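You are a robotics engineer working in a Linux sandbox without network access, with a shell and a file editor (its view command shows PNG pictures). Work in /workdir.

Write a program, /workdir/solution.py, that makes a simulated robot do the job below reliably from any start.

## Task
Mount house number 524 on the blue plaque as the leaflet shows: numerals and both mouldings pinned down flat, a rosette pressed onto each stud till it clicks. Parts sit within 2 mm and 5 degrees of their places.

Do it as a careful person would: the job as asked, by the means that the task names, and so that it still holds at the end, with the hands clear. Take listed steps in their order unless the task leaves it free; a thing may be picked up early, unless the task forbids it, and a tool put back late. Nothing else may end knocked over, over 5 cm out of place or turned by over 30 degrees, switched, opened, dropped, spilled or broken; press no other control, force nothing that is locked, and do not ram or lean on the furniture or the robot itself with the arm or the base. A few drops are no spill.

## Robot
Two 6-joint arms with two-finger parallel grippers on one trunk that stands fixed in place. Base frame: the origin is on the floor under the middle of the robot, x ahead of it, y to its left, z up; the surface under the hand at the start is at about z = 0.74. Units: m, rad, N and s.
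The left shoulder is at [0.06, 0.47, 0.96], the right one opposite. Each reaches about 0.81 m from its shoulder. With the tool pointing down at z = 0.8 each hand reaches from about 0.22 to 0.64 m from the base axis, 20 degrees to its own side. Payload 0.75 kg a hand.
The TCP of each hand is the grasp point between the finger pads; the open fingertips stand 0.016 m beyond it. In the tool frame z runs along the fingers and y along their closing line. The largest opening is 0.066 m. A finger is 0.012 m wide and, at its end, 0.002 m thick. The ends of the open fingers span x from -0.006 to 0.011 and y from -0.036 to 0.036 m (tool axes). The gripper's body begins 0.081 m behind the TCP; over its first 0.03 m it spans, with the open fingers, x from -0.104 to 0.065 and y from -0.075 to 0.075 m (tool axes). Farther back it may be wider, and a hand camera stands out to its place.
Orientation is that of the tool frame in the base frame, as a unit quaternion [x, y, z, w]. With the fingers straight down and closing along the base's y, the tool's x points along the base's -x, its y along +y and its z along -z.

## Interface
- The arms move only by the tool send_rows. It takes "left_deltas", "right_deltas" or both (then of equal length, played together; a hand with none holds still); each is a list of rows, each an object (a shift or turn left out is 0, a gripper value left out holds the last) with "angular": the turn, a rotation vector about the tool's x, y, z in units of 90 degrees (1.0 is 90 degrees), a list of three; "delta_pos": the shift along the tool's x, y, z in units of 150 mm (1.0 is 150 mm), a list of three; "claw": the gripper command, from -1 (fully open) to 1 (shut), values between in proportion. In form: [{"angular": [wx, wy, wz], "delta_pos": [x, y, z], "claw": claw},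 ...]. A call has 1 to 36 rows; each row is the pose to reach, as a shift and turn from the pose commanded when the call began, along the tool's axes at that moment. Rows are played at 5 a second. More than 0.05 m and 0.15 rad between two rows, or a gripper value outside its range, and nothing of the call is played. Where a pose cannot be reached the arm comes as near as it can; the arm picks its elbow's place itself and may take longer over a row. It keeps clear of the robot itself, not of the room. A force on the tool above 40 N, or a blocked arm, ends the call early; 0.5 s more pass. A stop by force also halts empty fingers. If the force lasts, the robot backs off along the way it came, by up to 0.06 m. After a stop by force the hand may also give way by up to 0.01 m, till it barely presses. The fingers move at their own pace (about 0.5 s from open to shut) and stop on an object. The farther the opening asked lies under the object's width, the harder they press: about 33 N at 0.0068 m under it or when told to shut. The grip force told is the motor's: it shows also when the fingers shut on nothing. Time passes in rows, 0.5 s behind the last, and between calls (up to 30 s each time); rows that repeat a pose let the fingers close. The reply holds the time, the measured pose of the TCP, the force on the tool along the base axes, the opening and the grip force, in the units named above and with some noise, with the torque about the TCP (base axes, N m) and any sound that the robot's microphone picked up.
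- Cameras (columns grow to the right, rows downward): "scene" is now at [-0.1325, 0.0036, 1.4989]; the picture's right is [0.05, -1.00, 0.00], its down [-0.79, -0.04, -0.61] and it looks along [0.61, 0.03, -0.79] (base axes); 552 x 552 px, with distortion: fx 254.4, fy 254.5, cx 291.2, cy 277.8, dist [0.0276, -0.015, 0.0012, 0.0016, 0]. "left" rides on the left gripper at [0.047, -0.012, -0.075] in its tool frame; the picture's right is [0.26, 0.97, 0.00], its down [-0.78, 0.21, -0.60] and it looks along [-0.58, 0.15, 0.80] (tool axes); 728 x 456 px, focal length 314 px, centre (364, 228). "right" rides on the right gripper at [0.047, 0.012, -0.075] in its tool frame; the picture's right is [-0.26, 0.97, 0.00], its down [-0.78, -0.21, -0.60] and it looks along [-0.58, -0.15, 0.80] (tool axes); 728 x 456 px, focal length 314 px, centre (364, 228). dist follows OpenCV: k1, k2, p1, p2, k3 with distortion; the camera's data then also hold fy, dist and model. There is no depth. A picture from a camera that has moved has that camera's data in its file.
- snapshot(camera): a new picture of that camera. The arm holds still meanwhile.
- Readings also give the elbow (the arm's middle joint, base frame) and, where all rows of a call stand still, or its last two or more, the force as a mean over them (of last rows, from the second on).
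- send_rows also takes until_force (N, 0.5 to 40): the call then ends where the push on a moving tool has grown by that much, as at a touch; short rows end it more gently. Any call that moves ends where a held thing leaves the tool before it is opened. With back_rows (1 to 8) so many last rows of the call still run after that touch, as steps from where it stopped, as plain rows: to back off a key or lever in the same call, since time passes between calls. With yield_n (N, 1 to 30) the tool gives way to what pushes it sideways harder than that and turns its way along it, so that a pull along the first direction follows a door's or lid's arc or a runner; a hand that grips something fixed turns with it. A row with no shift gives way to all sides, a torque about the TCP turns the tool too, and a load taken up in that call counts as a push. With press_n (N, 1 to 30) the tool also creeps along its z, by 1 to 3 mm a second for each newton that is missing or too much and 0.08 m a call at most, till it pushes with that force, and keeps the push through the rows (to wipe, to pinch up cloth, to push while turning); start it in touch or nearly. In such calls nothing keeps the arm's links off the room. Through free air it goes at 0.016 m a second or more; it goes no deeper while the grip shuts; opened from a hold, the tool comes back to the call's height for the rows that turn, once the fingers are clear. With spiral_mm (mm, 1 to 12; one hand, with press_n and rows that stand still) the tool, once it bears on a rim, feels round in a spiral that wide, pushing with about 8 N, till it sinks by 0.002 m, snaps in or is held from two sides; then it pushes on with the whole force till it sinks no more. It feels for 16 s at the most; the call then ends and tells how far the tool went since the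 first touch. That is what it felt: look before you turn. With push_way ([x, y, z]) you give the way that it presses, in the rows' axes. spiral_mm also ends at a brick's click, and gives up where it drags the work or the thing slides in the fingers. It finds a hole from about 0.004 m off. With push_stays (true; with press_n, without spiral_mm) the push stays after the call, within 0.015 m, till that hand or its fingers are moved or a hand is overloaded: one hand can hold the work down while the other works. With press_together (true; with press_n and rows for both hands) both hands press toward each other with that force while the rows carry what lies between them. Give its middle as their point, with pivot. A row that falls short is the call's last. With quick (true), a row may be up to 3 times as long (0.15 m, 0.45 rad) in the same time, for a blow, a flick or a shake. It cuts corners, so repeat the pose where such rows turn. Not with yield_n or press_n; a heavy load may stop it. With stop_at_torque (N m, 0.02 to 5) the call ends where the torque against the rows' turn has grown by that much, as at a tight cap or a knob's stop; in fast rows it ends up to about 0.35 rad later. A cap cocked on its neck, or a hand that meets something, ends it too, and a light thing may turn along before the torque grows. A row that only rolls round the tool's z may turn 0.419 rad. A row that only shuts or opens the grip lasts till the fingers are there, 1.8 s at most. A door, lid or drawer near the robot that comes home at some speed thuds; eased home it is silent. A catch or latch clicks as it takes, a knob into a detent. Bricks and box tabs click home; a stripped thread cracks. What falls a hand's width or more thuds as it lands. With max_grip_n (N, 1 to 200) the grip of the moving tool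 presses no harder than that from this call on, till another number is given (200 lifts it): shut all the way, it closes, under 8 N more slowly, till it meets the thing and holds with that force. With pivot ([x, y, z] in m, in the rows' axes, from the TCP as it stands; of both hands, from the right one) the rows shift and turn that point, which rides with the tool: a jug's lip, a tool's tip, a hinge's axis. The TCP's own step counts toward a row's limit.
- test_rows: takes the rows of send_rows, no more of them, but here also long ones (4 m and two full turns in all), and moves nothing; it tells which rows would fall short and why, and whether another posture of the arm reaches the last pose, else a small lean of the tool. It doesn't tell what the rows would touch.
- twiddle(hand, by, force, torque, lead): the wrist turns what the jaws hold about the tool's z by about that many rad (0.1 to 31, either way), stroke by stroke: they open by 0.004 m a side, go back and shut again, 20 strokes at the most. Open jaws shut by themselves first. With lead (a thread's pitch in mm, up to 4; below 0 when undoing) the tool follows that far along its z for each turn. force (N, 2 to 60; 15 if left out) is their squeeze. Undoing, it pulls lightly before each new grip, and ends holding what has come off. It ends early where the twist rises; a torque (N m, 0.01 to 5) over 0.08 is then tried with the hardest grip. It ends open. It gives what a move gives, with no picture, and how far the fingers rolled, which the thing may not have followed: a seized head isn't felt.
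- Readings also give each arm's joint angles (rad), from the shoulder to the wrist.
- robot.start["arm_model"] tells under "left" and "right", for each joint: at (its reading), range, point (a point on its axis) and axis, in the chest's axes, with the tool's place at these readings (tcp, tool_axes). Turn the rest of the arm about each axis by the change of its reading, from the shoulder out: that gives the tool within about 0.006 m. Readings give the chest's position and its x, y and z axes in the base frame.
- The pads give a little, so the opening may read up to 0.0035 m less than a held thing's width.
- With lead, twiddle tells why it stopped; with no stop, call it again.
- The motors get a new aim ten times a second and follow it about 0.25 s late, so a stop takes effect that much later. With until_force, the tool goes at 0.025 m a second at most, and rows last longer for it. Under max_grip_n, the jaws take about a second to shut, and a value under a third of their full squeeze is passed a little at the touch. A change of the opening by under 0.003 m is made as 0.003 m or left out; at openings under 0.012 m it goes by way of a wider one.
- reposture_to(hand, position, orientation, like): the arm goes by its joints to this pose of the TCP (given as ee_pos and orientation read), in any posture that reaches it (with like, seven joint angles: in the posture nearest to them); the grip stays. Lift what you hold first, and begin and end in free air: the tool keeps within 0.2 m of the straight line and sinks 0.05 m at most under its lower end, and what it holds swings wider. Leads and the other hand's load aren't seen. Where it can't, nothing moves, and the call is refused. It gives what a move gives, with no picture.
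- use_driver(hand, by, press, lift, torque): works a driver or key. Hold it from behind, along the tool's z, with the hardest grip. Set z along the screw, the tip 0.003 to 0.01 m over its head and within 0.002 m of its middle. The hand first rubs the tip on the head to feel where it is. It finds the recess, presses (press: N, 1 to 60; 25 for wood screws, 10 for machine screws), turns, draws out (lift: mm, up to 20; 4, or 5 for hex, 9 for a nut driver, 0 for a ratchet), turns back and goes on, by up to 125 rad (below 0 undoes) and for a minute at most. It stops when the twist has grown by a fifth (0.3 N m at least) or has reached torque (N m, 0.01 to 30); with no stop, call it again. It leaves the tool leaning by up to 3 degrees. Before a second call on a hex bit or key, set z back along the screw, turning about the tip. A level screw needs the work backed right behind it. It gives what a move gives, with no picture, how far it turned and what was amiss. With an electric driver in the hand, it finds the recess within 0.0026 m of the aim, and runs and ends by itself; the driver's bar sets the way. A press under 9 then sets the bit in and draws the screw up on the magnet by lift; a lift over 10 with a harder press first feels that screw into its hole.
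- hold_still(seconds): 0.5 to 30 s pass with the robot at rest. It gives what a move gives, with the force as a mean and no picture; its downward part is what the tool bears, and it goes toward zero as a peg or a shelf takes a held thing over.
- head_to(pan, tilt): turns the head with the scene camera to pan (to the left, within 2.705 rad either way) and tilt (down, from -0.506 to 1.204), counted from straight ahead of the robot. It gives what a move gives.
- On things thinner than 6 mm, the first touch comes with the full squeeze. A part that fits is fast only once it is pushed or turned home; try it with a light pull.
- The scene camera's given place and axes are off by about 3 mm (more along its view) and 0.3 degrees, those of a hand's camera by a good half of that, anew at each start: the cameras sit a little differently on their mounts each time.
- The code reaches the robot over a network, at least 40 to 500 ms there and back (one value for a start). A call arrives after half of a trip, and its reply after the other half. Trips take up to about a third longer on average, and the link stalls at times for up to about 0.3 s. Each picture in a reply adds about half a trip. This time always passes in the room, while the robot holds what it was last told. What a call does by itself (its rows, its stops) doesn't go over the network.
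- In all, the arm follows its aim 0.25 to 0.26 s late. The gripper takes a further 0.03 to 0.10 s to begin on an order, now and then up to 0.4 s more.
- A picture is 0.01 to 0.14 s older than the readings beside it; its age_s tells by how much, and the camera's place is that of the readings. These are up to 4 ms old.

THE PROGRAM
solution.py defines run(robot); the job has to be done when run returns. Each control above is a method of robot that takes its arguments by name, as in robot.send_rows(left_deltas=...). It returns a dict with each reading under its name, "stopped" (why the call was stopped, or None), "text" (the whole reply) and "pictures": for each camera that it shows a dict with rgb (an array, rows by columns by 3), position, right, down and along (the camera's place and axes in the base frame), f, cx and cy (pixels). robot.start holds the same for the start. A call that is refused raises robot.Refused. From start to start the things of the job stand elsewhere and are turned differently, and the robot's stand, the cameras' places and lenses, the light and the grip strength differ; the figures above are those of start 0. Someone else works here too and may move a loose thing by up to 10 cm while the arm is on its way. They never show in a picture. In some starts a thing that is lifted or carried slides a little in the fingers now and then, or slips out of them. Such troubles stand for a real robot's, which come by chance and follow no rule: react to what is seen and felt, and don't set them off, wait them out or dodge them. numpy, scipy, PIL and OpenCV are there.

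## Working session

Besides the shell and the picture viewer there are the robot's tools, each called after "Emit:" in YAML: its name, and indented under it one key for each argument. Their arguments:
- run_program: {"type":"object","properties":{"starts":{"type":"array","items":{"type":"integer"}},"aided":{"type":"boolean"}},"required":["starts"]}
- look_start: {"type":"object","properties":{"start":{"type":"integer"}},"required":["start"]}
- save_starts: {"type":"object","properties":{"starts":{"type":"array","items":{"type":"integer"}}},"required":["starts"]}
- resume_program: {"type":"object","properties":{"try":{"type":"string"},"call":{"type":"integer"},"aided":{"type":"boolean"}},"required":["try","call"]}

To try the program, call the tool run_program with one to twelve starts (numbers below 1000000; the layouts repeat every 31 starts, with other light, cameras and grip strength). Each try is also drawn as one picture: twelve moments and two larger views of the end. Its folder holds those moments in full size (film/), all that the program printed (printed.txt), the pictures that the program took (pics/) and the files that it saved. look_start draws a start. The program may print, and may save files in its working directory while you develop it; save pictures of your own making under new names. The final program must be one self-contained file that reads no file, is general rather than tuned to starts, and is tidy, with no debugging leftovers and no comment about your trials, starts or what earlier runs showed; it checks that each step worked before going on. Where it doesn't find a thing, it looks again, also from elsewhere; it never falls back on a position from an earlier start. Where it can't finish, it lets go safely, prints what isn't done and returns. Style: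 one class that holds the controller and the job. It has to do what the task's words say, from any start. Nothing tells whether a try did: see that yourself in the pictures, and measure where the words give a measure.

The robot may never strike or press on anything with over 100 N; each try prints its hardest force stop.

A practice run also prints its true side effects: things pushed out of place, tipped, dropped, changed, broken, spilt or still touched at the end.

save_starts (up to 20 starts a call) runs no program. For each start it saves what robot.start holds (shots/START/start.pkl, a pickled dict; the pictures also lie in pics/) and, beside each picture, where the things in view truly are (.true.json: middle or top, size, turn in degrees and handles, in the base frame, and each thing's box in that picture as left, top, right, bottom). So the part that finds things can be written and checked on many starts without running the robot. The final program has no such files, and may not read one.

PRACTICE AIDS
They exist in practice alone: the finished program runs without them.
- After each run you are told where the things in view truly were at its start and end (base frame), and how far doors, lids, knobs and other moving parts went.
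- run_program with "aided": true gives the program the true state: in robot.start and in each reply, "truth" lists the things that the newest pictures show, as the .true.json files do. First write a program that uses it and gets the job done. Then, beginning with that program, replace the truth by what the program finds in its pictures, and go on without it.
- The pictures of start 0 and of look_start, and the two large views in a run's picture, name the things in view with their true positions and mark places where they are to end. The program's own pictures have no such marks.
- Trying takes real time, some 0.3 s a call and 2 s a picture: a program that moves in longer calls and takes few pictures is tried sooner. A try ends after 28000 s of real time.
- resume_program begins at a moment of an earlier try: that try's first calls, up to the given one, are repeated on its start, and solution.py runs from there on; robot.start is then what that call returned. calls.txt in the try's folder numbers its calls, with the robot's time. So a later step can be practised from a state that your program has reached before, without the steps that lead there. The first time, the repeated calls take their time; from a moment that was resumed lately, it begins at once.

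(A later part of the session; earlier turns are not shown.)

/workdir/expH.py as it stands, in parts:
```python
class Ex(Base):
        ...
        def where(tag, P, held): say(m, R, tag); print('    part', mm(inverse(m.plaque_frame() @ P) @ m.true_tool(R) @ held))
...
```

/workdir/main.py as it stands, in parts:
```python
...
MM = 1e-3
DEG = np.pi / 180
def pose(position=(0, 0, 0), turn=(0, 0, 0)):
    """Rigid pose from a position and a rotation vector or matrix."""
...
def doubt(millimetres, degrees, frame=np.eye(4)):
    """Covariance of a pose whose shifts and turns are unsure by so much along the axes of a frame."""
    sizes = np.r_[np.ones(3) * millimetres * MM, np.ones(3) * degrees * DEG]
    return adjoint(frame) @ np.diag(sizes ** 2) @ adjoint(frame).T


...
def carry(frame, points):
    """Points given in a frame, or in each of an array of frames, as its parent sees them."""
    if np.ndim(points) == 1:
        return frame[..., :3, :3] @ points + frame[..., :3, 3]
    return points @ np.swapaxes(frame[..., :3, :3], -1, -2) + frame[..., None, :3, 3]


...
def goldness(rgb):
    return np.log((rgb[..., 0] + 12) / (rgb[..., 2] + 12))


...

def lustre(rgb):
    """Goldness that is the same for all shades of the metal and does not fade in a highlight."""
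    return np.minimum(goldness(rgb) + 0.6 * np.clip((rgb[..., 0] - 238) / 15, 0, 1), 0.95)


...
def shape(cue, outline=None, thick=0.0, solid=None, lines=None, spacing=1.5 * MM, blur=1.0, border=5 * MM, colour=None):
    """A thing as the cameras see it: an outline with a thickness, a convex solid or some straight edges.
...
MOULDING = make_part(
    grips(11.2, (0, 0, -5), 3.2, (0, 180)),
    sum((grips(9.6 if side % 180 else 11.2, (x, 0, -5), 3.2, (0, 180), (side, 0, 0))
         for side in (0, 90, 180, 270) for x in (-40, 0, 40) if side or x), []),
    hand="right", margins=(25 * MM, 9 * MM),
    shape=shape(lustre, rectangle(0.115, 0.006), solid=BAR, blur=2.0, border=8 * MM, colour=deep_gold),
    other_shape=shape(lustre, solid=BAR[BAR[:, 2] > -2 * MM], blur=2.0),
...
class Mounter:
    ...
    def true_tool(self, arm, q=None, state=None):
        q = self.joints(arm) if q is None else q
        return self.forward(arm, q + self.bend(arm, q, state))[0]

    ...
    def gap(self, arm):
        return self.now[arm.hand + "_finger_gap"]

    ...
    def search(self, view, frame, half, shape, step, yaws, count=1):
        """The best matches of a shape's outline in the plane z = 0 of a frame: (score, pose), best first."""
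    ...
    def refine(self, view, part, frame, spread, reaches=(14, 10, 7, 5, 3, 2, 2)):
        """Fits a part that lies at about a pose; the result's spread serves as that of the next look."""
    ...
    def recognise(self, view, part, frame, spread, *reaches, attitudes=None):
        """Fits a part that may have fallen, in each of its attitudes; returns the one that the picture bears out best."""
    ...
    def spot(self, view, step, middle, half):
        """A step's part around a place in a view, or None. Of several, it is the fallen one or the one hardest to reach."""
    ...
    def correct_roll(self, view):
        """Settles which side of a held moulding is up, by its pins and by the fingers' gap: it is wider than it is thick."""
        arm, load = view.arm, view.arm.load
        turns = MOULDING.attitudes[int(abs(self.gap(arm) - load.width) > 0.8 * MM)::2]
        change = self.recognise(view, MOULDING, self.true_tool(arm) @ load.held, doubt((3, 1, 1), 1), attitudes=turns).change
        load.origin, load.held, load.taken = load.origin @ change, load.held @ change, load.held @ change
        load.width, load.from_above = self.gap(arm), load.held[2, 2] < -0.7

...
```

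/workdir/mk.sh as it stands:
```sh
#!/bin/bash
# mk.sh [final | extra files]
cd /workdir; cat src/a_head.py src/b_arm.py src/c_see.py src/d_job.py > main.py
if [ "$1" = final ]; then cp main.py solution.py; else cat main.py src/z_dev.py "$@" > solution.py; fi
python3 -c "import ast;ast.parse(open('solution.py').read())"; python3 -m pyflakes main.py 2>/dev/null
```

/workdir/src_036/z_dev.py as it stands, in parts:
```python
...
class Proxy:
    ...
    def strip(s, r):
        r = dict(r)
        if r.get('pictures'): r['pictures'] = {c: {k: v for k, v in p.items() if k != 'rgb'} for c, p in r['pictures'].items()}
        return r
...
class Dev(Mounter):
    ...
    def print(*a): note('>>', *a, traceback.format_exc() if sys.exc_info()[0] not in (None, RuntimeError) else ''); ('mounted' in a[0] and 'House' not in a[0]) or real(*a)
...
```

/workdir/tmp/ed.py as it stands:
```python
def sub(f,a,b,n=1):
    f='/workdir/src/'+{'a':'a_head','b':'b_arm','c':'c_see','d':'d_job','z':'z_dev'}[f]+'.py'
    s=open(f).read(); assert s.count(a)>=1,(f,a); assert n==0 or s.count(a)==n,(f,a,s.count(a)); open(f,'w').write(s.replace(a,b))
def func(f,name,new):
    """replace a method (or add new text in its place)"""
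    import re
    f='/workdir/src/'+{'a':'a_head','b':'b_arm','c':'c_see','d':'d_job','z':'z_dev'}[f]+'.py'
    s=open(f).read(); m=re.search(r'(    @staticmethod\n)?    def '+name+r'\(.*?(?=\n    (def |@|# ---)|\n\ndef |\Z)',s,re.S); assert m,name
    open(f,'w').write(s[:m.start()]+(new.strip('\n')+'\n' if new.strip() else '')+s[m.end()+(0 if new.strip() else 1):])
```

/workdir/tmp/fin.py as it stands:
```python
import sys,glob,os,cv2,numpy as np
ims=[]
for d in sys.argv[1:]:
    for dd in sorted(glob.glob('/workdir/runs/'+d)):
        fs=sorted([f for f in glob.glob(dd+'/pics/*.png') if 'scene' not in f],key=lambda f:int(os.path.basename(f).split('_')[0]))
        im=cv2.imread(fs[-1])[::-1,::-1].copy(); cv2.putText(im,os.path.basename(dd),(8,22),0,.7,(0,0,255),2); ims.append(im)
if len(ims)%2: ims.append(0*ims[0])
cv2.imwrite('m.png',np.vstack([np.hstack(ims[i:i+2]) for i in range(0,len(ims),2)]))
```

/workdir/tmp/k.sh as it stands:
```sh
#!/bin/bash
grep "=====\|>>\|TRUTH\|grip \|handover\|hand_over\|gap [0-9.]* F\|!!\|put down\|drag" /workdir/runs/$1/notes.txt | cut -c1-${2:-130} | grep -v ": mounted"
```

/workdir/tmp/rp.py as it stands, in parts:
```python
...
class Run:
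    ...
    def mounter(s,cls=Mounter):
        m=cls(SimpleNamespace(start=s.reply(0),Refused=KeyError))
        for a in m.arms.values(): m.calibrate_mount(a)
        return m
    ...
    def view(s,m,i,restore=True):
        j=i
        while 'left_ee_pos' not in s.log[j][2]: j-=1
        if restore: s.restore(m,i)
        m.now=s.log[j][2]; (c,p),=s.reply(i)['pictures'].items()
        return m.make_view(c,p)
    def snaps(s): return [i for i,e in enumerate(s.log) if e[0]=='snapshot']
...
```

View /workdir/m.png

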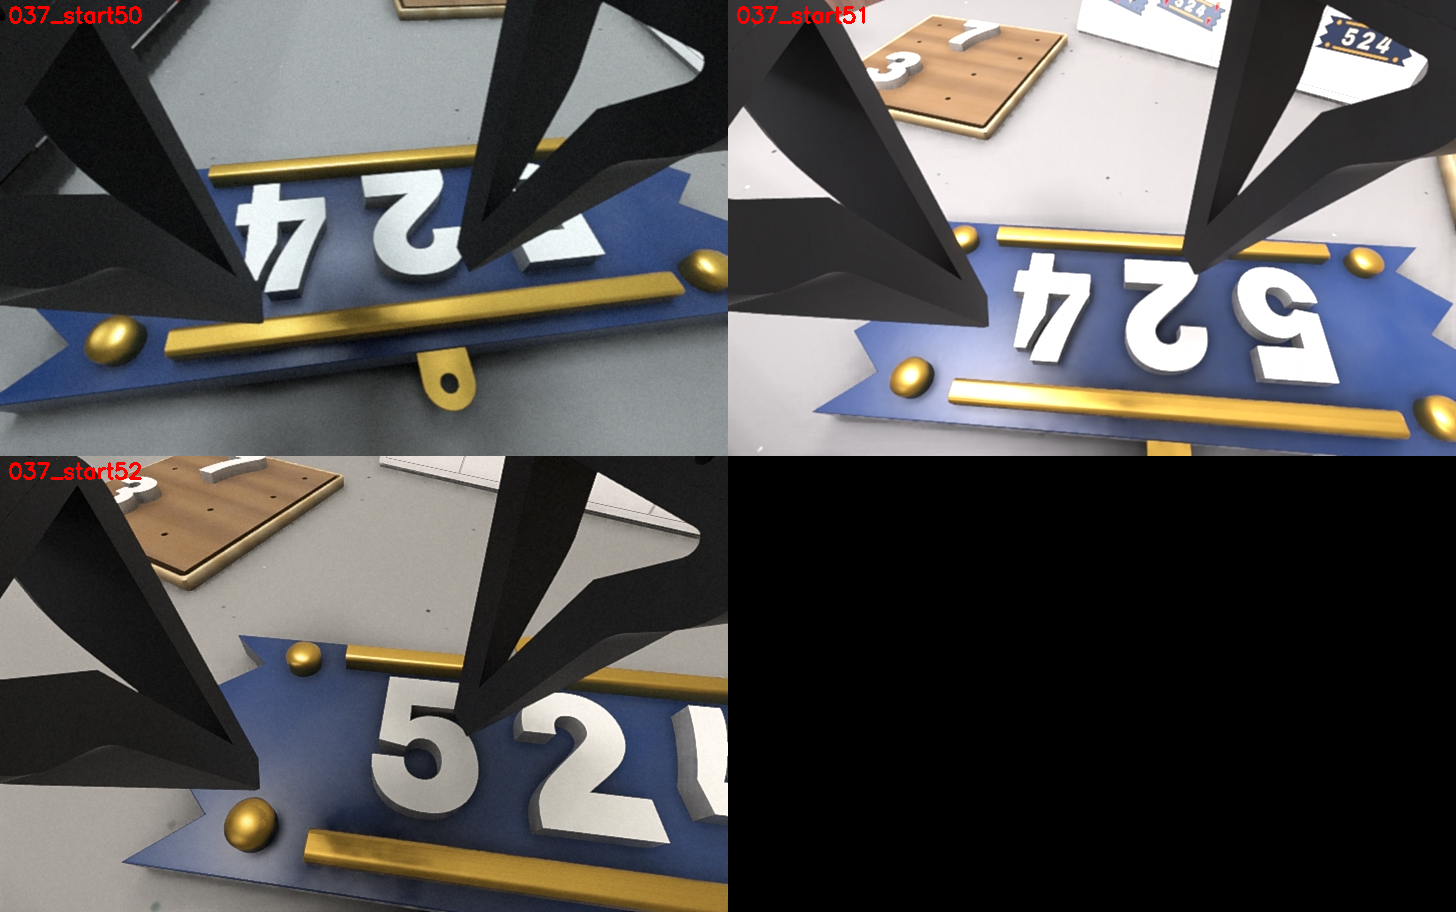

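```bash
cd /workdir; sed -i "s#cv2.imwrite('m.png'#cv2.imwrite('/workdir/tmp/m.png'#" tmp/fin.py; tmp/k.sh 037_start58 150 | sed -n '/upper moulding t/,/lower moulding t/p'; echo; grep -B12 -A3 "stud was missed" runs/037_start56/notes.txt | cut -c1-150; echo; grep -B8 -A3 "no longer" runs/037_start51/notes.txt runs/037_start57/notes.txt -h | cut -c1-150
```

```text
 119 ===== upper moulding t 218.5
 131 drag left [-0.14  -0.046] [ 0.044 -0.164] expect [421.3  33.1  23.4]
 145 drag right [-0.14   0.046] [ 0.06  -0.222] expect [450.5 -93.3  59.7]
 159 grip right 4 placer right lean 8 tilt 0 strain 0.16 0.16
 167   gap 0.0111 F [0.3, 0.8, 5.1]
 168 !! ['stopped in row 8 (right hand): the held thing left the tool; the commanded pose is now the measured one']
 168 >> upper moulding: stopped in row 8 (right hand): the held thing left the tool; the commanded pose is now the measured one; trying again 
 174 grip right 4 placer right lean 8 tilt 0 strain 0.16 0.16
 181   gap 0.0111 F [0.2, -0.7, 3.4]
 183 drag left [0.14  0.046] [-0.222  0.06 ] expect [315.6 -22.6  93. ]
 184 !! ['stopped in row 1 (right hand): the held thing left the tool; the commanded pose is now the measured one']
 184 >> upper moulding: stopped in row 1 (right hand): the held thing left the tool; the commanded pose is now the measured one; trying again 
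 189 grip right 3 placer right lean 0 tilt 9 strain 0.58 0.0
 197   gap 0.0111 F [3.0, 0.7, 3.5]
 215 ===== lower moulding t 409.9

 122   refine judge sup 1.00 n 202 sides [71 70 29 32] [361.6 163.1 770.1   0.3  -0.4 143.5] d [-0.1  0.3  0.3 -0.2 -0.3  0.1]
 122 >> numeral 4: mounted 
 122 ===== lower moulding t 220.7
 125   plaque r rings 3 sup 0.90 n 582 d [-0.6 -2.3 -0.4  0.4 -2.8 -0.7] at [419.8 123.1 142.7]
 127   plaque r rings 1 sup 0.88 n 432 d [ 1.  -1.1  0.5  0.1  0.   0.1] at [418.6 124.  143.7]
 129   plaque r rings 2 sup 0.88 n 702 d [ 0.5  0.6 -0.2  0.1 -0.1  0. ] at [419.6 124.3 144. ]
 131   plaque r rings 0 sup 0.91 n 664 d [ 1.1  0.2 -0.1  0.1 -0.1  0.1] at [420.  124.8 144.3]
 133   spot sup 0.75 n 253 sides [ 12   8 107 126] [ 561.5 -313.1  767.4   -0.    -0.   175.7]
 133 drag left [-0.14  -0.046] [-0.028 -0.028] expect [398.  110.2 138.5]
 137   plaque l rings 0 sup 0.91 n 117 d [-0.8  2.7  0.1  0.1 -0.  -0.2] at [420.2 121.8 144.1]
 139     creep err [ 2.4 -1.7  5.9] F 3.3
 140     sink [ 2.4 -1.7  2.9] [-0.1  0.9  1.3]
 141 >> lower moulding: the stud was missed; trying again 
 141 recover
 147   spot sup 0.80 n 268 sides [ 11   8 113 136] [ 562.3 -313.7  767.6   -0.1   -0.   175.6]
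 147 drag left [-0.14  -0.046] [-0.028 -0.028] expect [398.6 109.2 138.3]

 339   plaque r rings 0 sup 0.87 n 205 d [ 0.7  0.   0.1 -0.  -0.1 -0. ] at [353.7 -83.8 116.7]
 339   refine judge sup 1.00 n 92 sides [33 33 24 26] [ 457.6 -188.4  771.2   -0.    -0.   116.6] d [ 0.1 -0.   0.3 -0.  -0.  -0. ]
 339 >> lower left rosette: mounted 
 339 ===== upper left rosette t 651.1
 341   spot sup 1.00 n 90 sides [33 33 24 24] [ 496.3 -447.7  754.2    0.    -0.    21.8]
 341 grip right 54 placer right lean 0 tilt 0 strain 0.06 0.26
 344   refine pick sup 0.00 n 0 sides [0 0 0 0] [ 496.3 -447.7  754.2    0.    -0.    21.8] d [-0. -0.  0.  0. -0. -0.]
 344   spot None
 344 >> upper left rosette: the part is no longer where it was; trying again 
 344 recover
 348   spot sup 1.00 n 90 sides [33 33 33 33] [ 585.4 -451.7  754.2   -0.    -0.    21.8]
 348 grip right 54 placer right lean 0 tilt 0 strain 0.06 0.26
--
 147 ===== upper moulding t 282.6
 149   spot None
 151   spot None
 153   spot None
 155   spot sup 0.64 n 152 sides [ 15  12  22 109] [ 622.9 -220.8  763.1    0.8    0.3    6.9]
 155 grip right 5 placer right lean 16 tilt 0 strain 0.75 0.64
 157   recognise sup 0.58 n 195 sides [  8   8  39 142] [ 621.4 -221.9  764.6    1.6   -0.1    6.7] tilt 2 [(2, 0.58, 0.64), (93, 0.51, -0.29), (179, 
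 157   spot None
 157 >> upper moulding: the part is no longer where it was; trying again 
 157 recover
 160   spot None
 162   spot sup 0.88 n 296 sides [  8  15 122 151] [ 618.2 -220.9  756.9    4.7   -6.4    5.4]
```

```bash
cd /workdir; sed -n '/^ 159 grip/,/^ 199/p' runs/037_start58/notes.txt | cut -c1-220; cat tmp/t8.py; ls runs/037_start58/pics | sed -n '45,62p' | tr '\n' ' '; grep -n "snapshot" runs/037_start58/calls.txt | sed -n '48,60p' | cut -c1-80
```

```text
 159 grip right 4 placer right lean 8 tilt 0 strain 0.16 0.16
 161   refine pick sup 0.92 n 308 sides [  8   8 147 147] [ 603.1 -280.9  764.2   -0.1    0.1    1.6] d [-2.3 -0.8  0.9 -0.  -0.1 -0.1]
 164   refine pick sup 0.83 n 189 sides [  8   0  81 101] [ 603.2 -280.4  764.6   -0.1   -0.1    1.7] d [ 0.1  0.5  0.4 -0.1 -0.2  0. ]
 166     sink [1.8 0.1 2.4] [ 0.1 -0.9 -1. ]
 166   hold right err [ 0.1 -0.9  1.  -0.1 -0.1 -0.1]
 167   gap 0.0111 F [0.3, 0.8, 5.1]
 168 !! ['stopped in row 8 (right hand): the held thing left the tool; the commanded pose is now the measured one']
 168 >> upper moulding: stopped in row 8 (right hand): the held thing left the tool; the commanded pose is now the measured one; trying again 
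 168 recover
 171 in step right False
 174   spot sup 0.95 n 320 sides [  7   2 159 152] [ 610.5 -337.1  759.     3.1    1.     1.5]
 174 grip right 4 placer right lean 8 tilt 0 strain 0.16 0.16
 176   recognise sup 0.96 n 322 sides [  8   8 149 159] [ 605.  -336.6  763.3    0.3   -0.2    1.7] tilt 0 [(0, 0.96, 1.02), (96, 0.94, 0.14), (180, 0.96, 0.11), (84, 0.94, 0.53)]
 179   refine pick sup 0.80 n 181 sides [ 8  0 81 93] [ 604.9 -335.6  764.3   -0.2   -0.3    1.8] d [-0.1  1.   0.9 -0.5 -0.1  0.1]
 180     sink [-1.4 -0.9 -2.6] [-1.4 -0.9 -2.6]
 180   hold right err [ 1.8 -0.9  2.4  0.   0.2  0. ]
 181   gap 0.0111 F [0.2, -0.7, 3.4]
 183   recognise sup 0.19 n 25 sides [ 0  0  0 25] [ 603.4 -339.7  813.3   90.2    1.3    0.7] tilt 90 [(90, 0.19, 0.12), (90, 0.17, -0.09)]
 183   load None [ -2.1   2.5  -5.1 -89.1  -0.2  12.4] gap 0.0123
 183 drag left [0.14  0.046] [-0.222  0.06 ] expect [315.6 -22.6  93. ]
 184 !! ['stopped in row 1 (right hand): the held thing left the tool; the commanded pose is now the measured one']
 184 >> upper moulding: stopped in row 1 (right hand): the held thing left the tool; the commanded pose is now the measured one; trying again 
 184 recover
 186 in step right False
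 189   spot sup 0.97 n 313 sides [  6   0 155 152] [ 606.8 -340.5  770.4    8.     3.6    2.3]
 189 grip right 3 placer right lean 0 tilt 9 strain 0.58 0.0
 192   recognise sup 0.98 n 327 sides [  8  10 158 153] [ 605.3 -343.   773.2   15.     3.7    2.4] tilt 15 [(15, 0.98, 1.03), (110, 0.97, 0.16), (166, 0.97, 0.12), (71, 0.98, 0.59)]
 195   refine pick sup 0.96 n 221 sides [  6   0 106 109] [ 605.  -342.7  774.4   18.6    3.9    2.5] d [-0.4  0.6  1.1  3.6  0.1  0.2]
 196     sink [-2.2  0.2 -1.7] [-2.2  0.2 -1.7]
 196   hold right err [ 2.1 -0.3  1.8  0.2  0.5 -0. ]
 197   gap 0.0111 F [3.0, 0.7, 3.5]
 199   recognise sup 0.98 n 130 sides [ 8  0 27 97] [ 604.  -342.4  815.4   18.2    4.     1.8] tilt 19 [(19, 0.98, 1.04), (161, 0.79, 0.31)]
from rp import *
ims=[]
for a in sys.argv[1:]:
    n,s,i=map(int,a.split(',')); r=Run(n,s); m=r.mounter(); i=min(j for j in r.snaps() if j>=i); v=r.view(m,i); im=canvas(v)
    if v.arm:
        draw(m,v,inverse(v.camera)@m.plaque(),PLAQUE,im)
        if v.arm.load: draw(m,v,inverse(v.arm.mount)@v.arm.load.held,v.arm.load.part.shape,im,(0,255,0))
        o=m.partner(v.arm)
        if o.load: draw(m,v,inverse(v.camera)@m.true_tool(o)@o.load.held,o.load.part.shape,im,(255,0,255))
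    ims.append(im)
save(ims,2,rot=True)
082_left.json 082_left.png 085_left.json 085_left.png 093_left.json 093_left.png 099_left.json 099_left.png 101_left.json 101_left.png 105_left.json 105_left.png 115_left.json 115_left.png 119_left.json 119_left.png 122_left.json 122_left.png 183:183 354.0 s snapshot
189:189 362.8 s snapshot
192:192 370.0 s snapshot
195:195 374.9 s snapshot
199:199 381.8 s snapshot
201:201 386.2 s snapshot
204:204 390.5 s snapshot
210:210 402.6 s snapshot
215:215 410.0 s snapshot
217:217 414.1 s snapshot
220:220 419.6 s snapshot
223:223 424.7 s snapshot
227:227 431.4 s snapshot
```

```bash
cd /workdir; sed -n '/^ 147 =====/,/lower moulding: mounted/p' runs/037_start57/notes.txt | grep -v "creep\|plaque" | cut -c1-220; cat tmp/rp.py
```

```text
 147 ===== upper moulding t 282.6
 149   spot None
 151   spot None
 153   spot None
 155   spot sup 0.64 n 152 sides [ 15  12  22 109] [ 622.9 -220.8  763.1    0.8    0.3    6.9]
 155 grip right 5 placer right lean 16 tilt 0 strain 0.75 0.64
 157   recognise sup 0.58 n 195 sides [  8   8  39 142] [ 621.4 -221.9  764.6    1.6   -0.1    6.7] tilt 2 [(2, 0.58, 0.64), (93, 0.51, -0.29), (179, 0.58, -0.28), (86, 0.51, 0.08)]
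 157   spot None
 157 >> upper moulding: the part is no longer where it was; trying again 
 157 recover
 160   spot None
 162   spot sup 0.88 n 296 sides [  8  15 122 151] [ 618.2 -220.9  756.9    4.7   -6.4    5.4]
 162 grip right 4 placer right lean 8 tilt 8 strain 0.63 0.16
 164   recognise sup 0.97 n 327 sides [  8   8 161 152] [ 623.  -221.5  765.4    0.3    0.4    6.6] tilt 1 [(1, 0.97, 1.03), (96, 0.96, 0.16), (180, 0.98, 0.12), (84, 0.96, 0.54)]
 167   refine pick sup 0.98 n 218 sides [  8   0 108 103] [ 623.2 -221.6  765.4   -1.7    0.2    6.6] d [ 0.2 -0.2  0.  -2.  -0.1 -0.1]
 168     sink [0.6 0.4 1. ] [0.6 0.4 1. ]
 168   hold right err [-0.7  0.3 -0.9 -0.1 -0.2 -0.2]
 169   gap 0.0112 F [-2.3, -0.3, 5.4]
 171   recognise sup 0.65 n 102 sides [ 8  0 33 63] [ 620.6 -222.5  814.2   -0.5    0.9    6.8] tilt 1 [(1, 0.65, 0.71), (179, 0.62, 0.13)]
 171   load sup 0.63 [ 8  0 33 60] [0.2 0.2 0.4 0.  0.6 0.1] gap 0.0112
 173   load sup 0.92 [ 7  0 50 87] [ 0.2  0.4  0.  -0.   0.8  0.2] gap 0.0112
 176   load sup 0.97 [ 7  0 53 97] [ 0.2  0.3  0.1 -0.   0.6  0.2] gap 0.0112
 180   load sup 1.00 [ 8  0 56 96] [ 0.2  0.3  0.1 -0.   1.4  0.3] gap 0.0112
 185   recognise sup 1.00 n 317 sides [  7   9 144 158] [ 429.7 -131.7  769.2   -0.2   -0.1 -144.6] tilt 0 [(0, 1.0, 1.06), (90, 0.99, 0.67), (180, 0.98, 0.43), (90, 0.96, 0.23)]
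 185 >> upper moulding: mounted 
 185 ===== lower left rosette t 359.9
 187   spot sup 0.99 n 91 sides [26 24 33 32] [ 719.  -285.9  753.9   -0.    -0.     0. ]
 187 grip right 4 placer right lean 32 tilt 0 strain 5.37 2.55
 190   refine pick sup 0.97 n 86 sides [19 24 35 32] [ 716.5 -286.5  755.3    0.     0.     0. ] d [-2.5 -0.6  1.4  0.   0.   0. ]
 193   refine pick sup 0.93 n 83 sides [15 24 35 31] [ 716.3 -286.3  755.9    0.1    0.1    0. ] d [-0.2  0.2  0.6  0.   0.  -0. ]
 194     sink [-0.2  0.4  0.7] [-0.2  0.4  0.7]
 194   hold right err [-0.2  0.4 -0.7 -0.2 -0.2 -0. ]
 195   gap 0.019 F [-1.3, -1.1, 4.7]
 197   load sup 0.96 [16 22 15 13] [ 0.3  0.   1.2  0.   1.4 -0. ] gap 0.019
 199   load sup 0.98 [16 24 14 14] [ 0.1 -0.   1.7  0.   1.8 -0. ] gap 0.019
 202   load sup 0.96 [16 23 14 14] [ 0.2  0.1  1.4  0.   2.  -0. ] gap 0.019
 205     bear 5 F [8.6, 10.4, 5.0] at [ 0.3 -0.   0.8]
 208 press
 213     bear 11 F [6.1, 7.4, 14.7] at [0.6 1.6 2.2]
 214     bear 14 F [-6.0, -8.6, 21.2] at [0.9 1.7 2.2]
 215 !! ['heard: snap']
 215     bear 17 F [5.8, 7.2, 26.4] at [0.5 1.4 1.7]
 219   refine judge sup 0.96 n 86 sides [24 22 32 30] [ 487.7   29.1  771.4    0.     0.  -144.6] d [ 0.   0.2  0.5  0.   0.  -0. ]
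 219 >> lower left rosette: mounted 
 219 ===== upper left rosette t 416.9
 221   spot sup 1.00 n 90 sides [24 24 33 33] [ 662.  -292.8  752.    -0.    -0.    21.8]
 221 grip right 69 placer right lean 24 tilt 0 strain 1.45 1.47
 224   refine pick sup 0.97 n 89 sides [24 30 33 30] [ 658.8 -292.3  756.7   -0.    -0.    21.9] d [-2.8  1.6  4.7 -0.  -0.   0.1]
 227   refine pick sup 0.93 n 85 sides [22 28 33 28] [ 658.7 -292.6  756.8   -0.    -0.    21.9] d [-0.2 -0.2  0.  -0.  -0.  -0. ]
 228     sink [-0.2  0.5  0.7] [-0.2  0.5  0.7]
 228   hold right err [ 0.   0.5 -0.7  0.1 -0.   0.1]
 229   gap 0.0187 F [-8.1, -3.4, 5.2]
 231   load sup 0.94 [12 19 13 11] [ 0.1  0.2  0.8 -0.   0.3  0. ] gap 0.0187
 233   load sup 0.96 [13 19 13 11] [ 0.1  0.1  1.4 -0.   1.2  0. ] gap 0.0187
 236   load sup 0.98 [15 19 13 10] [ 0.3  0.1  0.6  0.   0.9 -0. ] gap 0.0187
 238     bear 5 F [5.3, 4.7, 5.8] at [1.1 0.1 1.8]
 241 press
 246 !! ['heard: snap']
 246     bear 11 F [5.8, 7.0, 15.0] at [0.4 0.8 1.6]
 250   refine judge sup 0.90 n 82 sides [24 25 31 28] [ 540.4  -46.1  771.1    0.    -0.  -144.5] d [-0.   0.6  0.2  0.   0.   0. ]
 250 >> upper left rosette: mounted 
 250 ===== lower right rosette t 467.1
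 252   spot sup 0.96 n 86 sides [23 33 33 30] [ 601.9 -299.3  755.4    0.    -0.    21.8]
 252 grip right 1 placer right lean 8 tilt 0 strain 0.16 0.5
 255   refine pick sup 0.99 n 89 sides [24 24 33 32] [ 601.  -299.5  756.5    0.    -0.    21.8] d [-0.9  0.2  1.2  0.  -0.  -0.1]
 258   refine pick sup 1.00 n 90 sides [24 24 33 33] [ 601.  -299.1  756.4    0.     0.    21.7] d [ 0.1  0.4 -0.1  0.   0.  -0. ]
 259     sink [-2.  -0.4 -1.4] [-2.  -0.4 -1.4]
 259   hold right err [2.2 0.3 1.1 0.1 0.5 0.1]
 260   gap 0.0187 F [-6.6, -1.7, 2.3]
 262   load sup 1.00 [27 22 11 14] [-2.1  0.2 -1.1 -0.  -0.3 -0. ] gap 0.0187
 266   load sup 0.82 [18 22 11  5] [-1.8  0.2 -1.3 -0.  -0.7 -0. ] gap 0.0187
 269   load sup 0.92 [24 21 10 11] [-1.7  0.3 -1.8 -0.  -0.5 -0. ] gap 0.0187
 272     bear 5 F [1.6, 1.9, 7.4] at [0.  0.5 2.4]
 275 press
 280     bear 11 F [4.4, 6.5, 10.0] at [1.8 0.5 1. ]
 281 !! ['heard: snap']
 281     bear 14 F [5.1, 5.9, 13.2] at [2.1 0.5 0. ]
 285   refine judge sup 0.83 n 75 sides [11 24 29 29] [ 258.1 -133.2  770.7   -0.     0.  -144.5] d [-0.  -0.4 -0.2 -0.   0.   0. ]
 285 >> lower right rosette: mounted 
 285 ===== upper right rosette t 528.0
 287   spot sup 0.99 n 89 sides [32 33 24 24] [ 544.3 -306.3  753.9   -0.     0.    21.8]
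 287 grip right 1 placer right lean 8 tilt 0 strain 0.16 0.98
 290   refine pick sup 0.98 n 88 sides [24 23 33 31] [ 543.  -305.8  756.2   -0.     0.    21.7] d [-1.   0.9  2.2 -0.   0.  -0.1]
 293   refine pick sup 0.98 n 88 sides [24 23 33 31] [ 543.1 -306.   756.5   -0.1    0.1   21.6] d [ 0.1 -0.2  0.3 -0.1  0.  -0.1]
 294     sink [ 0.2 -0.1 -0.6] [ 0.2 -0.1 -0.6]
 294   hold right err [-0.1 -0.2  0.6  0.   0.1  0.1]
 295   gap 0.0187 F [1.6, 1.1, 4.5]
 297   load sup 1.00 [27 24 12 12] [-0.   0.1 -0.4 -0.   0.2  0. ] gap 0.0187
 300   load sup 0.82 [17 24 12  6] [ 0.3  0.2 -0.8 -0.  -0.3  0. ] gap 0.0187
 303   load sup 0.94 [24 23 10 10] [ 0.4  0.3 -1.2  0.  -0.3  0. ] gap 0.0187
 306     bear 5 F [3.1, 2.3, 3.7] at [0.2 0.3 1.9]
 309 press
 314     bear 11 F [2.8, 2.8, 12.2] at [ 0.1 -0.   1. ]
 315 !! ['heard: snap']
 315     bear 14 F [3.3, 3.5, 14.7] at [-0.1  0.3  0. ]
 319   refine judge sup 0.96 n 88 sides [33 31 26 24] [ 311.7 -208.4  771.1   -0.    -0.  -144.5] d [ 0.1 -0.3  0.2 -0.  -0.   0. ]
 319 >> upper right rosette: mounted 
 319 ===== review t 589.6
 321   refine judge sup 0.82 n 178 sides [38 54 63 37] [ 456.2  -49.4  769.9    0.3   -0.5 -144.9] d [ 0.1 -0.1  0.1  0.4  0.1 -0.4]
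 321   refine judge sup 0.79 n 161 sides [39 61 67 32] [ 399.3  -90.2  770.1   -0.     0.  -144.6] d [ 0.2  0.1  0.3 -0.  -0.  -0.1]
 321   refine judge sup 0.87 n 118 sides [41 45 15 17] [ 342.2 -130.7  770.2   -0.3    0.  -144.7] d [ 0.1 -0.1  0.4 -0.1 -0.2 -0.2]
 321   recognise sup 0.87 n 231 sides [ 15   9 101 108] [ 428.8 -131.8  769.5   -0.3   -0.1 -144.9] tilt 0 [(0, 0.87, 0.93), (90, 0.91, 0.85), (180, 0.88, 0.38), (90, 0.9, 0.33)]
 321   refine judge sup 0.94 n 317 sides [ 15   8 156 138] [ 370.2  -48.3  769.2   -0.2   -0.  -144.8] d [-0.4  0.1 -0.6 -0.  -0.1 -0.2]
 321   refine judge sup 1.00 n 88 sides [24 21 32 33] [ 540.1  -46.8  771.1   -0.    -0.  -144.5] d [ 0.3  0.4  0.2  0.  -0.  -0. ]
 321   refine judge sup 0.89 n 82 sides [29 29 26 23] [ 311.8 -208.7  771.1   -0.    -0.  -144.5] d [ 0.2 -0.2  0.2  0.  -0.  -0. ]
 321   refine judge sup 1.00 n 74 sides [24 20 33 21] [ 486.8   28.3  771.1   -0.    -0.  -144.5] d [ 0.1  0.4  0.2  0.  -0.  -0. ]
 321   refine judge sup 0.92 n 65 sides [17 27 24 15] [ 258.6 -133.8  770.3   -0.    -0.  -144.5] d [ 0.  -0.  -0.6  0.  -0.  -0. ]
 321 recover
 322 recover
 324 >> House number 524 is mounted. 
"""offline access to a run: log, pictures, views"""
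import sys, glob, pickle, json, time, os
sys.path.insert(0,'/workdir')
from main import *
np.set_printoptions(suppress=True,linewidth=200,legacy='1.25')
def mm(T): return np.r_[twist(T)[:3] / MM, twist(T)[3:] / DEG].round(2)
class Run:
    def __init__(s,n,start="*"):
        s.dir=glob.glob(f'/workdir/runs/{n:03d}_start{start}')[0]; s.log=pickle.load(open(s.dir+'/log.pkl','rb'))
        s.files={}
        fs=sorted(glob.glob(s.dir+'/pics/*.png'),key=lambda f:int(os.path.basename(f).split('_')[0])); per={c:[f for f in fs if f.endswith(c+'.png')] for c in('left','right','scene')}
        for i,e in enumerate(s.log):
            for c in (e[2].get('pictures') or {}):
                s.files[i,c]=per[c].pop(0)
    def reply(s,i):
        r=dict(s.log[i][2])
        if r.get('pictures'): r['pictures']={c:dict(p,rgb=cv2.imread(s.files[i,c])[:,:,::-1].copy()) for c,p in r['pictures'].items()}
        return r
    def mounter(s,cls=Mounter):
        m=cls(SimpleNamespace(start=s.reply(0),Refused=KeyError))
        for a in m.arms.values(): m.calibrate_mount(a)
        return m
    def restore(s,m,i):
        st=s.log[i][3]; m.state=st['state'].copy(); m.spread=st['spread'].copy(); m.trays=dict(st['trays'])
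        for x,d in zip(m.steps,st['done']): x.done=d
        for h,a in m.arms.items():
            a.command=st['arms'][h]['command']; l=st['arms'][h]['load']
            a.load=l and SimpleNamespace(part=m.steps[st['step']].part,**l)
    def view(s,m,i,restore=True):
        j=i
        while 'left_ee_pos' not in s.log[j][2]: j-=1
        if restore: s.restore(m,i)
        m.now=s.log[j][2]; (c,p),=s.reply(i)['pictures'].items()
        return m.make_view(c,p)
    def snaps(s): return [i for i,e in enumerate(s.log) if e[0]=='snapshot']
def canvas(view,k=1): return cv2.resize(view.rgb.astype('u1'),None,fx=k,fy=k,interpolation=cv2.INTER_CUBIC)
def draw(m,view,seen,sh,im=None,col=(255,0,0),k=1):
    if im is None: im=canvas(view,k)
    P,u,n=m.silhouette(view,seen,sh)
    for a,b in zip(u,n):
        if np.abs(a).max()<2000:
            a=(a+.5)*k-.5; cv2.line(im,tuple((a*16).astype(int)),tuple(((a+b*3)*16).astype(int)),col,1,shift=4)
    return im
def dots(im,u,col=(0,255,0),k=1,r=2):
    for a in u:
        if np.abs(a).max()<2000: cv2.circle(im,tuple((((a+.5)*k-.5)*16).astype(int)),r*16,col,1,shift=4)
    return im
def crop(view,u,h=40,k=5):
    """enlarged crop and a function that maps pixels into it"""
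    u=np.round(u).astype(int); M=np.array([[k,0,-(u[0]-h)*k+(k-1)/2],[0,k,-(u[1]-h)*k+(k-1)/2]],float)
    return cv2.warpAffine(view.rgb.astype('u1'),M,(2*h*k,2*h*k),flags=cv2.INTER_CUBIC),lambda p:p@M[:,:2].T+M[:,2]
def save(ims,cols=2,f='/workdir/tmp/m.png',rot=False):
    ims=[np.ascontiguousarray(np.clip(i,0,255).astype('u1')[::-1,::-1] if rot else np.clip(i,0,255).astype('u1')) for i in ims]
    H=max(i.shape[0] for i in ims); W=max(i.shape[1] for i in ims)
    ims=[cv2.copyMakeBorder(i,0,H-i.shape[0],0,W-i.shape[1],0) for i in ims]
    while len(ims)%cols: ims.append(np.zeros_like(ims[0]))
    cv2.imwrite(f,np.vstack([np.hstack(ims[i:i+cols]) for i in range(0,len(ims),cols)])[:,:,::-1])
def scatter(x,y,c=None,title='',xl=None,yl=None,W=380,H=260,xt=None):
    im=np.full((H,W,3),255,'u1'); xl=xl or (x.min()-1e-9,x.max()+1e-9); yl=yl or (y.min()-1e-9,y.max()+1e-9)
    X=lambda v:int(30+(v-xl[0])/(xl[1]-xl[0])*(W-40)); Y=lambda v:int(H-18-(v-yl[0])/(yl[1]-yl[0])*(H-36))
    def ticks(l):
        s=10**np.floor(np.log10((l[1]-l[0])/4)); s*=[1,2,5,10][np.searchsorted([1.5,3.5,7.5],(l[1]-l[0])/5/s)]; return [(t,f'{t:g}') for t in np.round(np.arange(np.ceil(l[0]/s),l[1]/s+.01)*s,6)]
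    for t,s in xt or ticks(xl): cv2.line(im,(X(t),18),(X(t),H-18),(215,)*3); cv2.putText(im,s,(X(t)-8,H-5),0,.35,(0,0,0))
    for t,s in ticks(yl): cv2.line(im,(30,Y(t)),(W-10,Y(t)),(215,)*3); cv2.putText(im,s,(0,Y(t)+4),0,.35,(0,0,0))
    c=np.zeros(len(x)) if c is None else (c-np.min(c))/max(np.ptp(c),1e-9)
    for a,b,k in zip(x,y,c): cv2.circle(im,(X(a),Y(b)),2,(int(255*k),60,int(255*(1-k))),-1)
    cv2.putText(im,title,(40,12),0,.45,(0,0,0)); return im
```

```bash
cd /workdir/tmp; python3 t8.py 37,58,183 37,58,189 37,57,149 37,57,151 37,57,157 37,57,164
```

```text
(no output)
```

View /workdir/tmp/m.png

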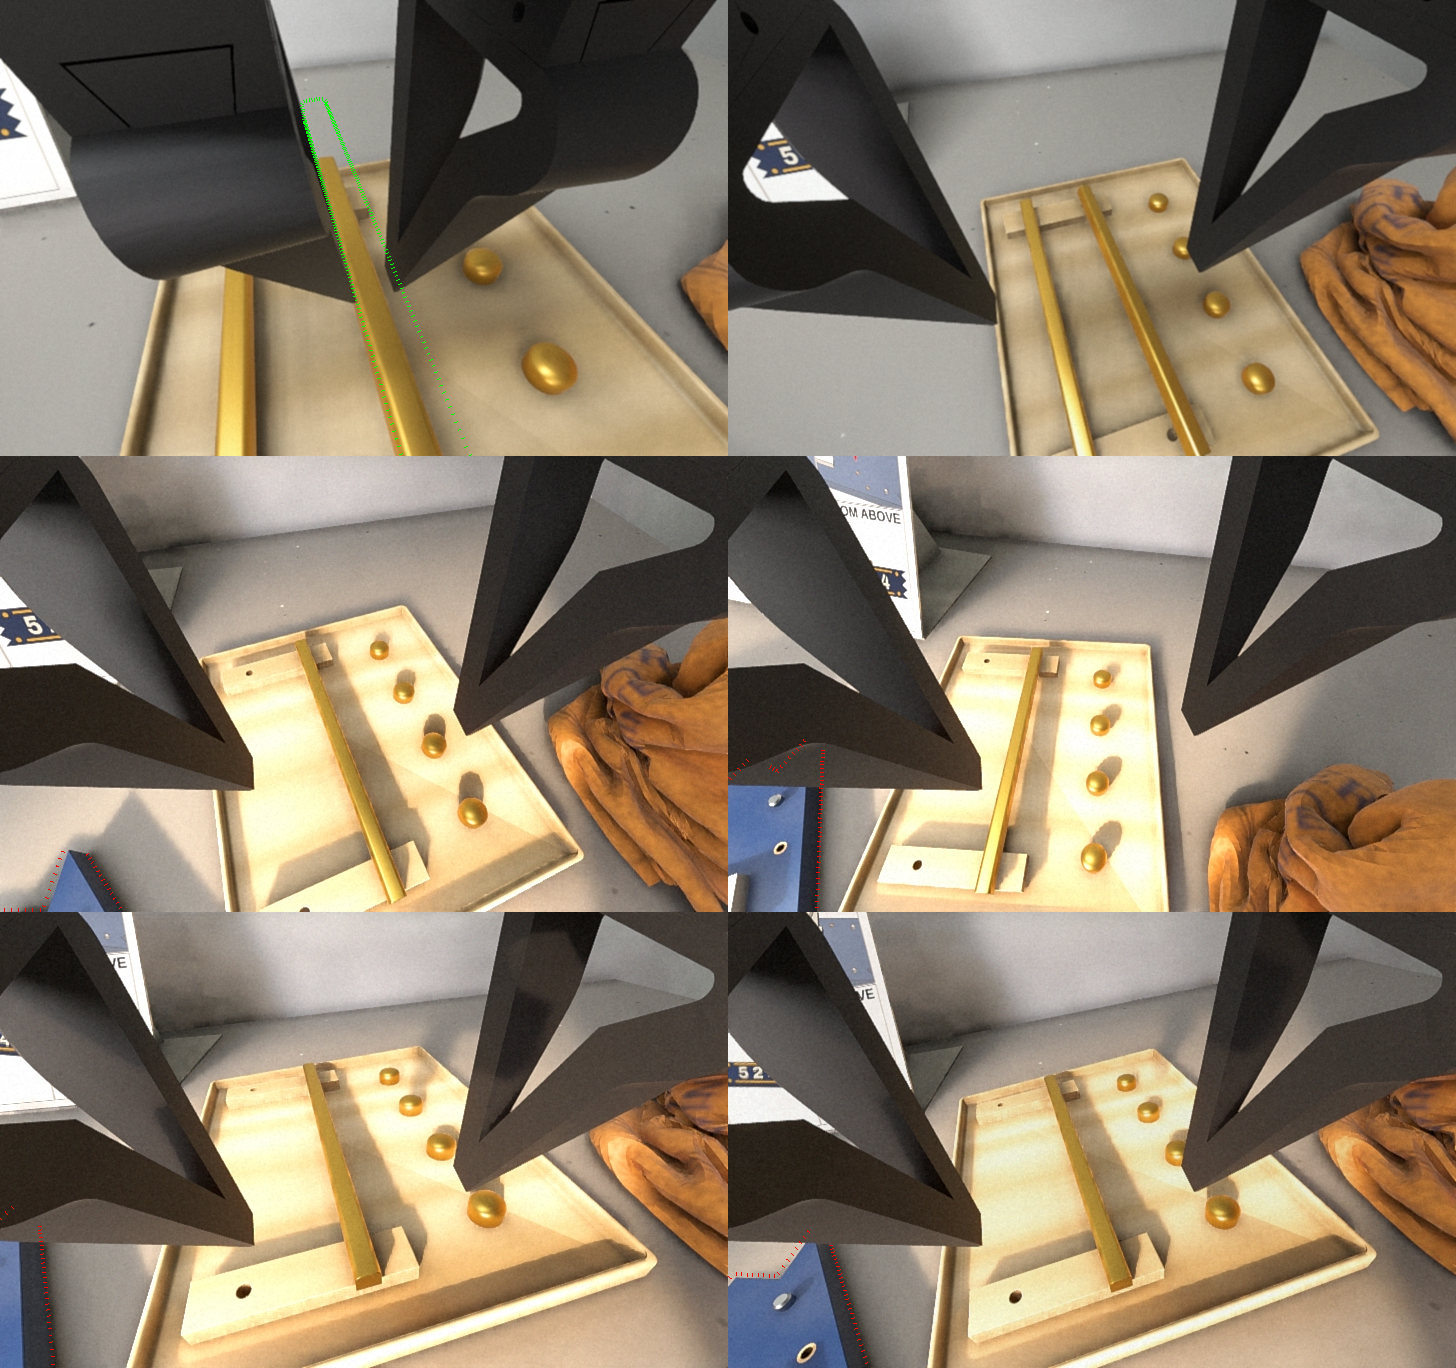

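```bash
cd /workdir/tmp; cat > t12.py <<'E'
from rp import *
import re, main
def sheen(rgb):
    return np.where(rgb[:, -1:, 0] > 238, np.minimum(goldness(rgb), 0.95), lustre(rgb))
def sheen2(rgb):
    glare = np.clip((rgb[..., 0] - 238) / 15, 0, 1)
    return np.minimum(goldness(rgb) + 0.6 * glare * (1 - glare[:, -6:].max(1, keepdims=True)), 0.95)
cues=[lustre,sheen,sheen2]
def setcue(c): MOULDING.shape.cue=c; MOULDING.other_shape.cue=c
res=[]
for n in (34,37):
  for d in sorted(glob.glob(f'/workdir/runs/{n:03d}_start*')):
    s=int(d.split('start')[1]); r=Run(n,s); m=r.mounter(); cur=''
    for l in open(d+'/notes.txt'):
        if '=====' in l: cur=l
        if 'moulding' not in cur: continue
        i=int(l.split()[0]) if l[:4].strip().isdigit() else None
        k=re.search(r'(spot|refine pick|refine judge) sup .*?sides \[.*?\] \[(.*?)\]',l)
        if k:
            p=np.array(k.group(2).split(),float); fr=pose(p[:3]*MM,p[3:]*DEG); j=max(x for x in r.snaps() if x<=i); v=r.view(m,j)
            if k.group(1)=='refine judge':
                v.camera=v.camera
            sp=doubt((3,3,3),(0.5,0.5,1))
        elif ' load sup' in l:
            j=max(x for x in r.snaps() if x<=i); v=r.view(m,j)
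            if not v.arm.load: continue
            fr=m.true_tool(v.arm,v.q)@v.arm.load.held; sp=doubt(1,1)
        else: continue
        o=[]
        for c in cues:
            setcue(c); o.append(m.refine(v,MOULDING,fr,sp).support)
        res.append(o)
        if np.ptp(o)>0.08: print(n,s,j,k and k.group(1),np.round(o,2))
res=np.array(res); print(len(res),res.mean(0),(res<0.7).sum(0))
r=Run(37,57); m=r.mounter()
for j in (149,151,153,155,157,160):
    v=r.view(m,j); o=[]
    for c in cues:
        setcue(c); st=m.steps[3]; st.fallen=False; f=m.spot(v,st,carry(v.camera,np.array([0,-0.03,0.28])),0.28); o.append(f and round(f.support,2))
    print(j,o)
E
time python3 t12.py
```

```text
34 46 181 None [0.9 1.  1. ]
34 47 116 spot [0.74 0.94 0.93]
34 47 169 spot [0.74 0.87 0.87]
34 47 174 refine pick [0.8  0.94 0.94]
34 47 178 None [0.9  0.99 0.99]
34 47 180 None [0.78 0.92 0.92]
37 51 138 refine pick [0.81 0.99 0.99]
37 51 145 None [0.87 0.99 0.99]
37 51 147 None [0.75 0.9  0.97]
37 51 203 spot [0.64 0.93 0.92]
37 51 213 None [0.81 1.   1.  ]
37 56 184 None [0.9  0.98 0.99]
37 57 107 spot [0.83 0.96 0.97]
37 57 122 spot [0.77 0.97 1.  ]
37 57 131 None [0.59 0.99 1.  ]
37 57 155 spot [0.64 0.93 0.93]
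37 57 171 None [0.65 1.   0.99]
37 59 196 None [0.87 0.98 0.98]
348 [0.91842762 0.93006112 0.93041768] [5 1 1]
149 [None, 0.91, 0.91]
151 [None, 0.78, 0.82]
153 [None, 0.9, 0.91]
155 [0.64, 0.92, 0.92]
157 [None, 0.96, 0.93]
160 [None, 0.91, 0.93]
real	0m48.090s
user	0m47.308s
sys	0m0.406s
```

```bash
cd /workdir/tmp; cat > e1.py <<'E'
from ed import *
sub('a','''def lustre(rgb):
    """Goldness that is the same for all shades of the metal and does not fade in a highlight."""
    return np.minimum(goldness(rgb) + 0.6 * np.clip((rgb[..., 0] - 238) / 15, 0, 1), 0.95)
''','''def glare(rgb):
    return np.clip((rgb[..., 0] - 238) / 15, 0, 1)


def lustre(rgb, trust=1.0):
    """Goldness that is the same for all shades of the metal and does not fade in a highlight."""
    return np.minimum(goldness(rgb) + 0.6 * trust * glare(rgb), 0.95)


def sheen(rgb):
    """Lustre along lines, in which a highlight does not count if the ground at the line's outer end glares as well."""
    return lustre(rgb, 1 - glare(rgb[:, -6:]).max(1, keepdims=True))
''')
sub('a','shape(lustre,','shape(sheen,',2)
sub('d','''        turns = MOULDING.attitudes[int(abs(self.gap(arm) - load.width) > 0.8 * MM)::2]
''','''        rolled = (self.gap(arm) < 10.4 * MM) != (load.width < 10.4 * MM)
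        turns = MOULDING.attitudes[int(rolled)::2]
''')
sub('d','''        change = self.recognise(view, MOULDING, self.true_tool(arm) @ load.held, doubt((3, 1, 1), 1), attitudes=turns).change
        load.origin, load.held, load.taken = load.origin @ change, load.held @ change, load.held @ change
''','''        found = self.recognise(view, MOULDING, self.true_tool(arm) @ load.held, doubt((3, 1, 1), 1), attitudes=turns)
        if found.support < 0.3 and not rolled:
            return
        load.origin, load.held, load.taken = load.origin @ found.change, load.held @ found.change, load.held @ found.change
''')
E
python3 e1.py; cd ..; ./mk.sh; grep -n "not to be found" runs/036_start29/notes.txt runs/036_start12/notes.txt | head; grep -n "TRUTH" runs/036_start29/notes.txt | tail -3 | cut -c1-200;  grep -n "TRUTH" runs/036_start12/notes.txt | tail -2 | cut -c1-200; cat expL.py
```

```text
runs/036_start29/notes.txt:828: 929 >> lower right rosette: the part is not to be found; trying again 
runs/036_start29/notes.txt:899:1025 >> lower right rosette: the part is not to be found; trying again 
runs/036_start29/notes.txt:947:1075 >> lower right rosette: the part is not to be found; trying again 
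runs/036_start29/notes.txt:981:1113 >> lower right rosette: the part is not to be found; trying again 
runs/036_start29/notes.txt:1015:1150 >> lower right rosette: the part is not to be found; trying again 
runs/036_start29/notes.txt:1049:1188 >> lower right rosette: the part is not to be found; trying again 
runs/036_start29/notes.txt:1083:1226 >> lower right rosette: the part is not to be found; trying again 
runs/036_start29/notes.txt:1117:1264 >> lower right rosette: the part is not to be found; trying again 
runs/036_start29/notes.txt:1151:1302 >> lower right rosette: the part is not to be found; trying again 
runs/036_start12/notes.txt:147: 190 >> numeral 4: the part is not to be found; trying again 
1146:1298   TRUTH ('gold rosette', [0.401, -0.034, 0.765], 114.0, 0) mine tilt None
1148:1300   TRUTH None mine tilt None
1150:1302   TRUTH ('gold rosette', [0.401, -0.034, 0.765], 114.0, 0) mine tilt None
464: 535   TRUTH ('numeral four', [0.397, 0.084, 0.774], -113.0, 12) mine tilt None
466: 537   TRUTH ('numeral four', [0.397, 0.084, 0.774], -113.0, 12) mine tilt None

class Ex(Dev):
    """drops every part once, with a level hand, over its tray or on its way"""
    def place(m, arm, step):
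        if not hasattr(m, 'rng'): m.rng = np.random.default_rng(int(P.start['left_ee_pos'][0] * 1e4) + int(P.start['right_ee_pos'][1] * -1e4)); m.dropped = []
        if step.name in m.dropped: return super().place(arm, step)
        m.dropped.append(step.name); rng = m.rng
        here = m.true_tool(arm); strain = m.placing_strain(step, m.plaque()[None], inverse(arm.load.held)[None])[0, 0]
        goal = m.holding_at(arm, step.seat @ flat(0, 0, 0, step.part.turns[strain.argmin()]), 0.048)
        m.park(m.partner(arm)); path = m.route(arm, m.joints(arm), goal, 0.025)
        k = 0 if rng.random() < 0.4 else rng.integers(1, len(path) + 1); o = min(m.gap(arm) + 0.008, 0.066)
        if k: m.follow(arm, path[:k])
        if k and path[k:k + 2]: m.follow(arm, path[k:k + 2], opening=o)
        else: m.move(arm, raised(m.true_tool(arm), 0.01), opening=o)
        m.set_fingers(arm, 0)
        raise RuntimeError(f'TEST DROP {k}/{len(path)}')
    def spot(m, view, step, *a):
        f = super().spot(view, step, *a)
        if step.fallen:
            key = {'n': 'numeral ' + {'5': 'five', '2': 'two', '4': 'four'}.get(step.name[-1], '')}.get(step.name[0], 'gold ' + step.name.split()[-1])
            c = f.frame[:3, 3] if f else step.last_seen if step.last_seen is not None else np.zeros(3)
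            t = min((t for t in P.truth or [] if t['name'].startswith(key)), key=lambda t: np.linalg.norm(np.array(t['centre']) - c), default=None)
            note('  TRUTH', t and (t['name'], t['centre'], t['yaw'], t.get('tilt')), 'mine tilt', f and round(np.arccos(f.frame[2, 2]) / DEG))
        return f
```

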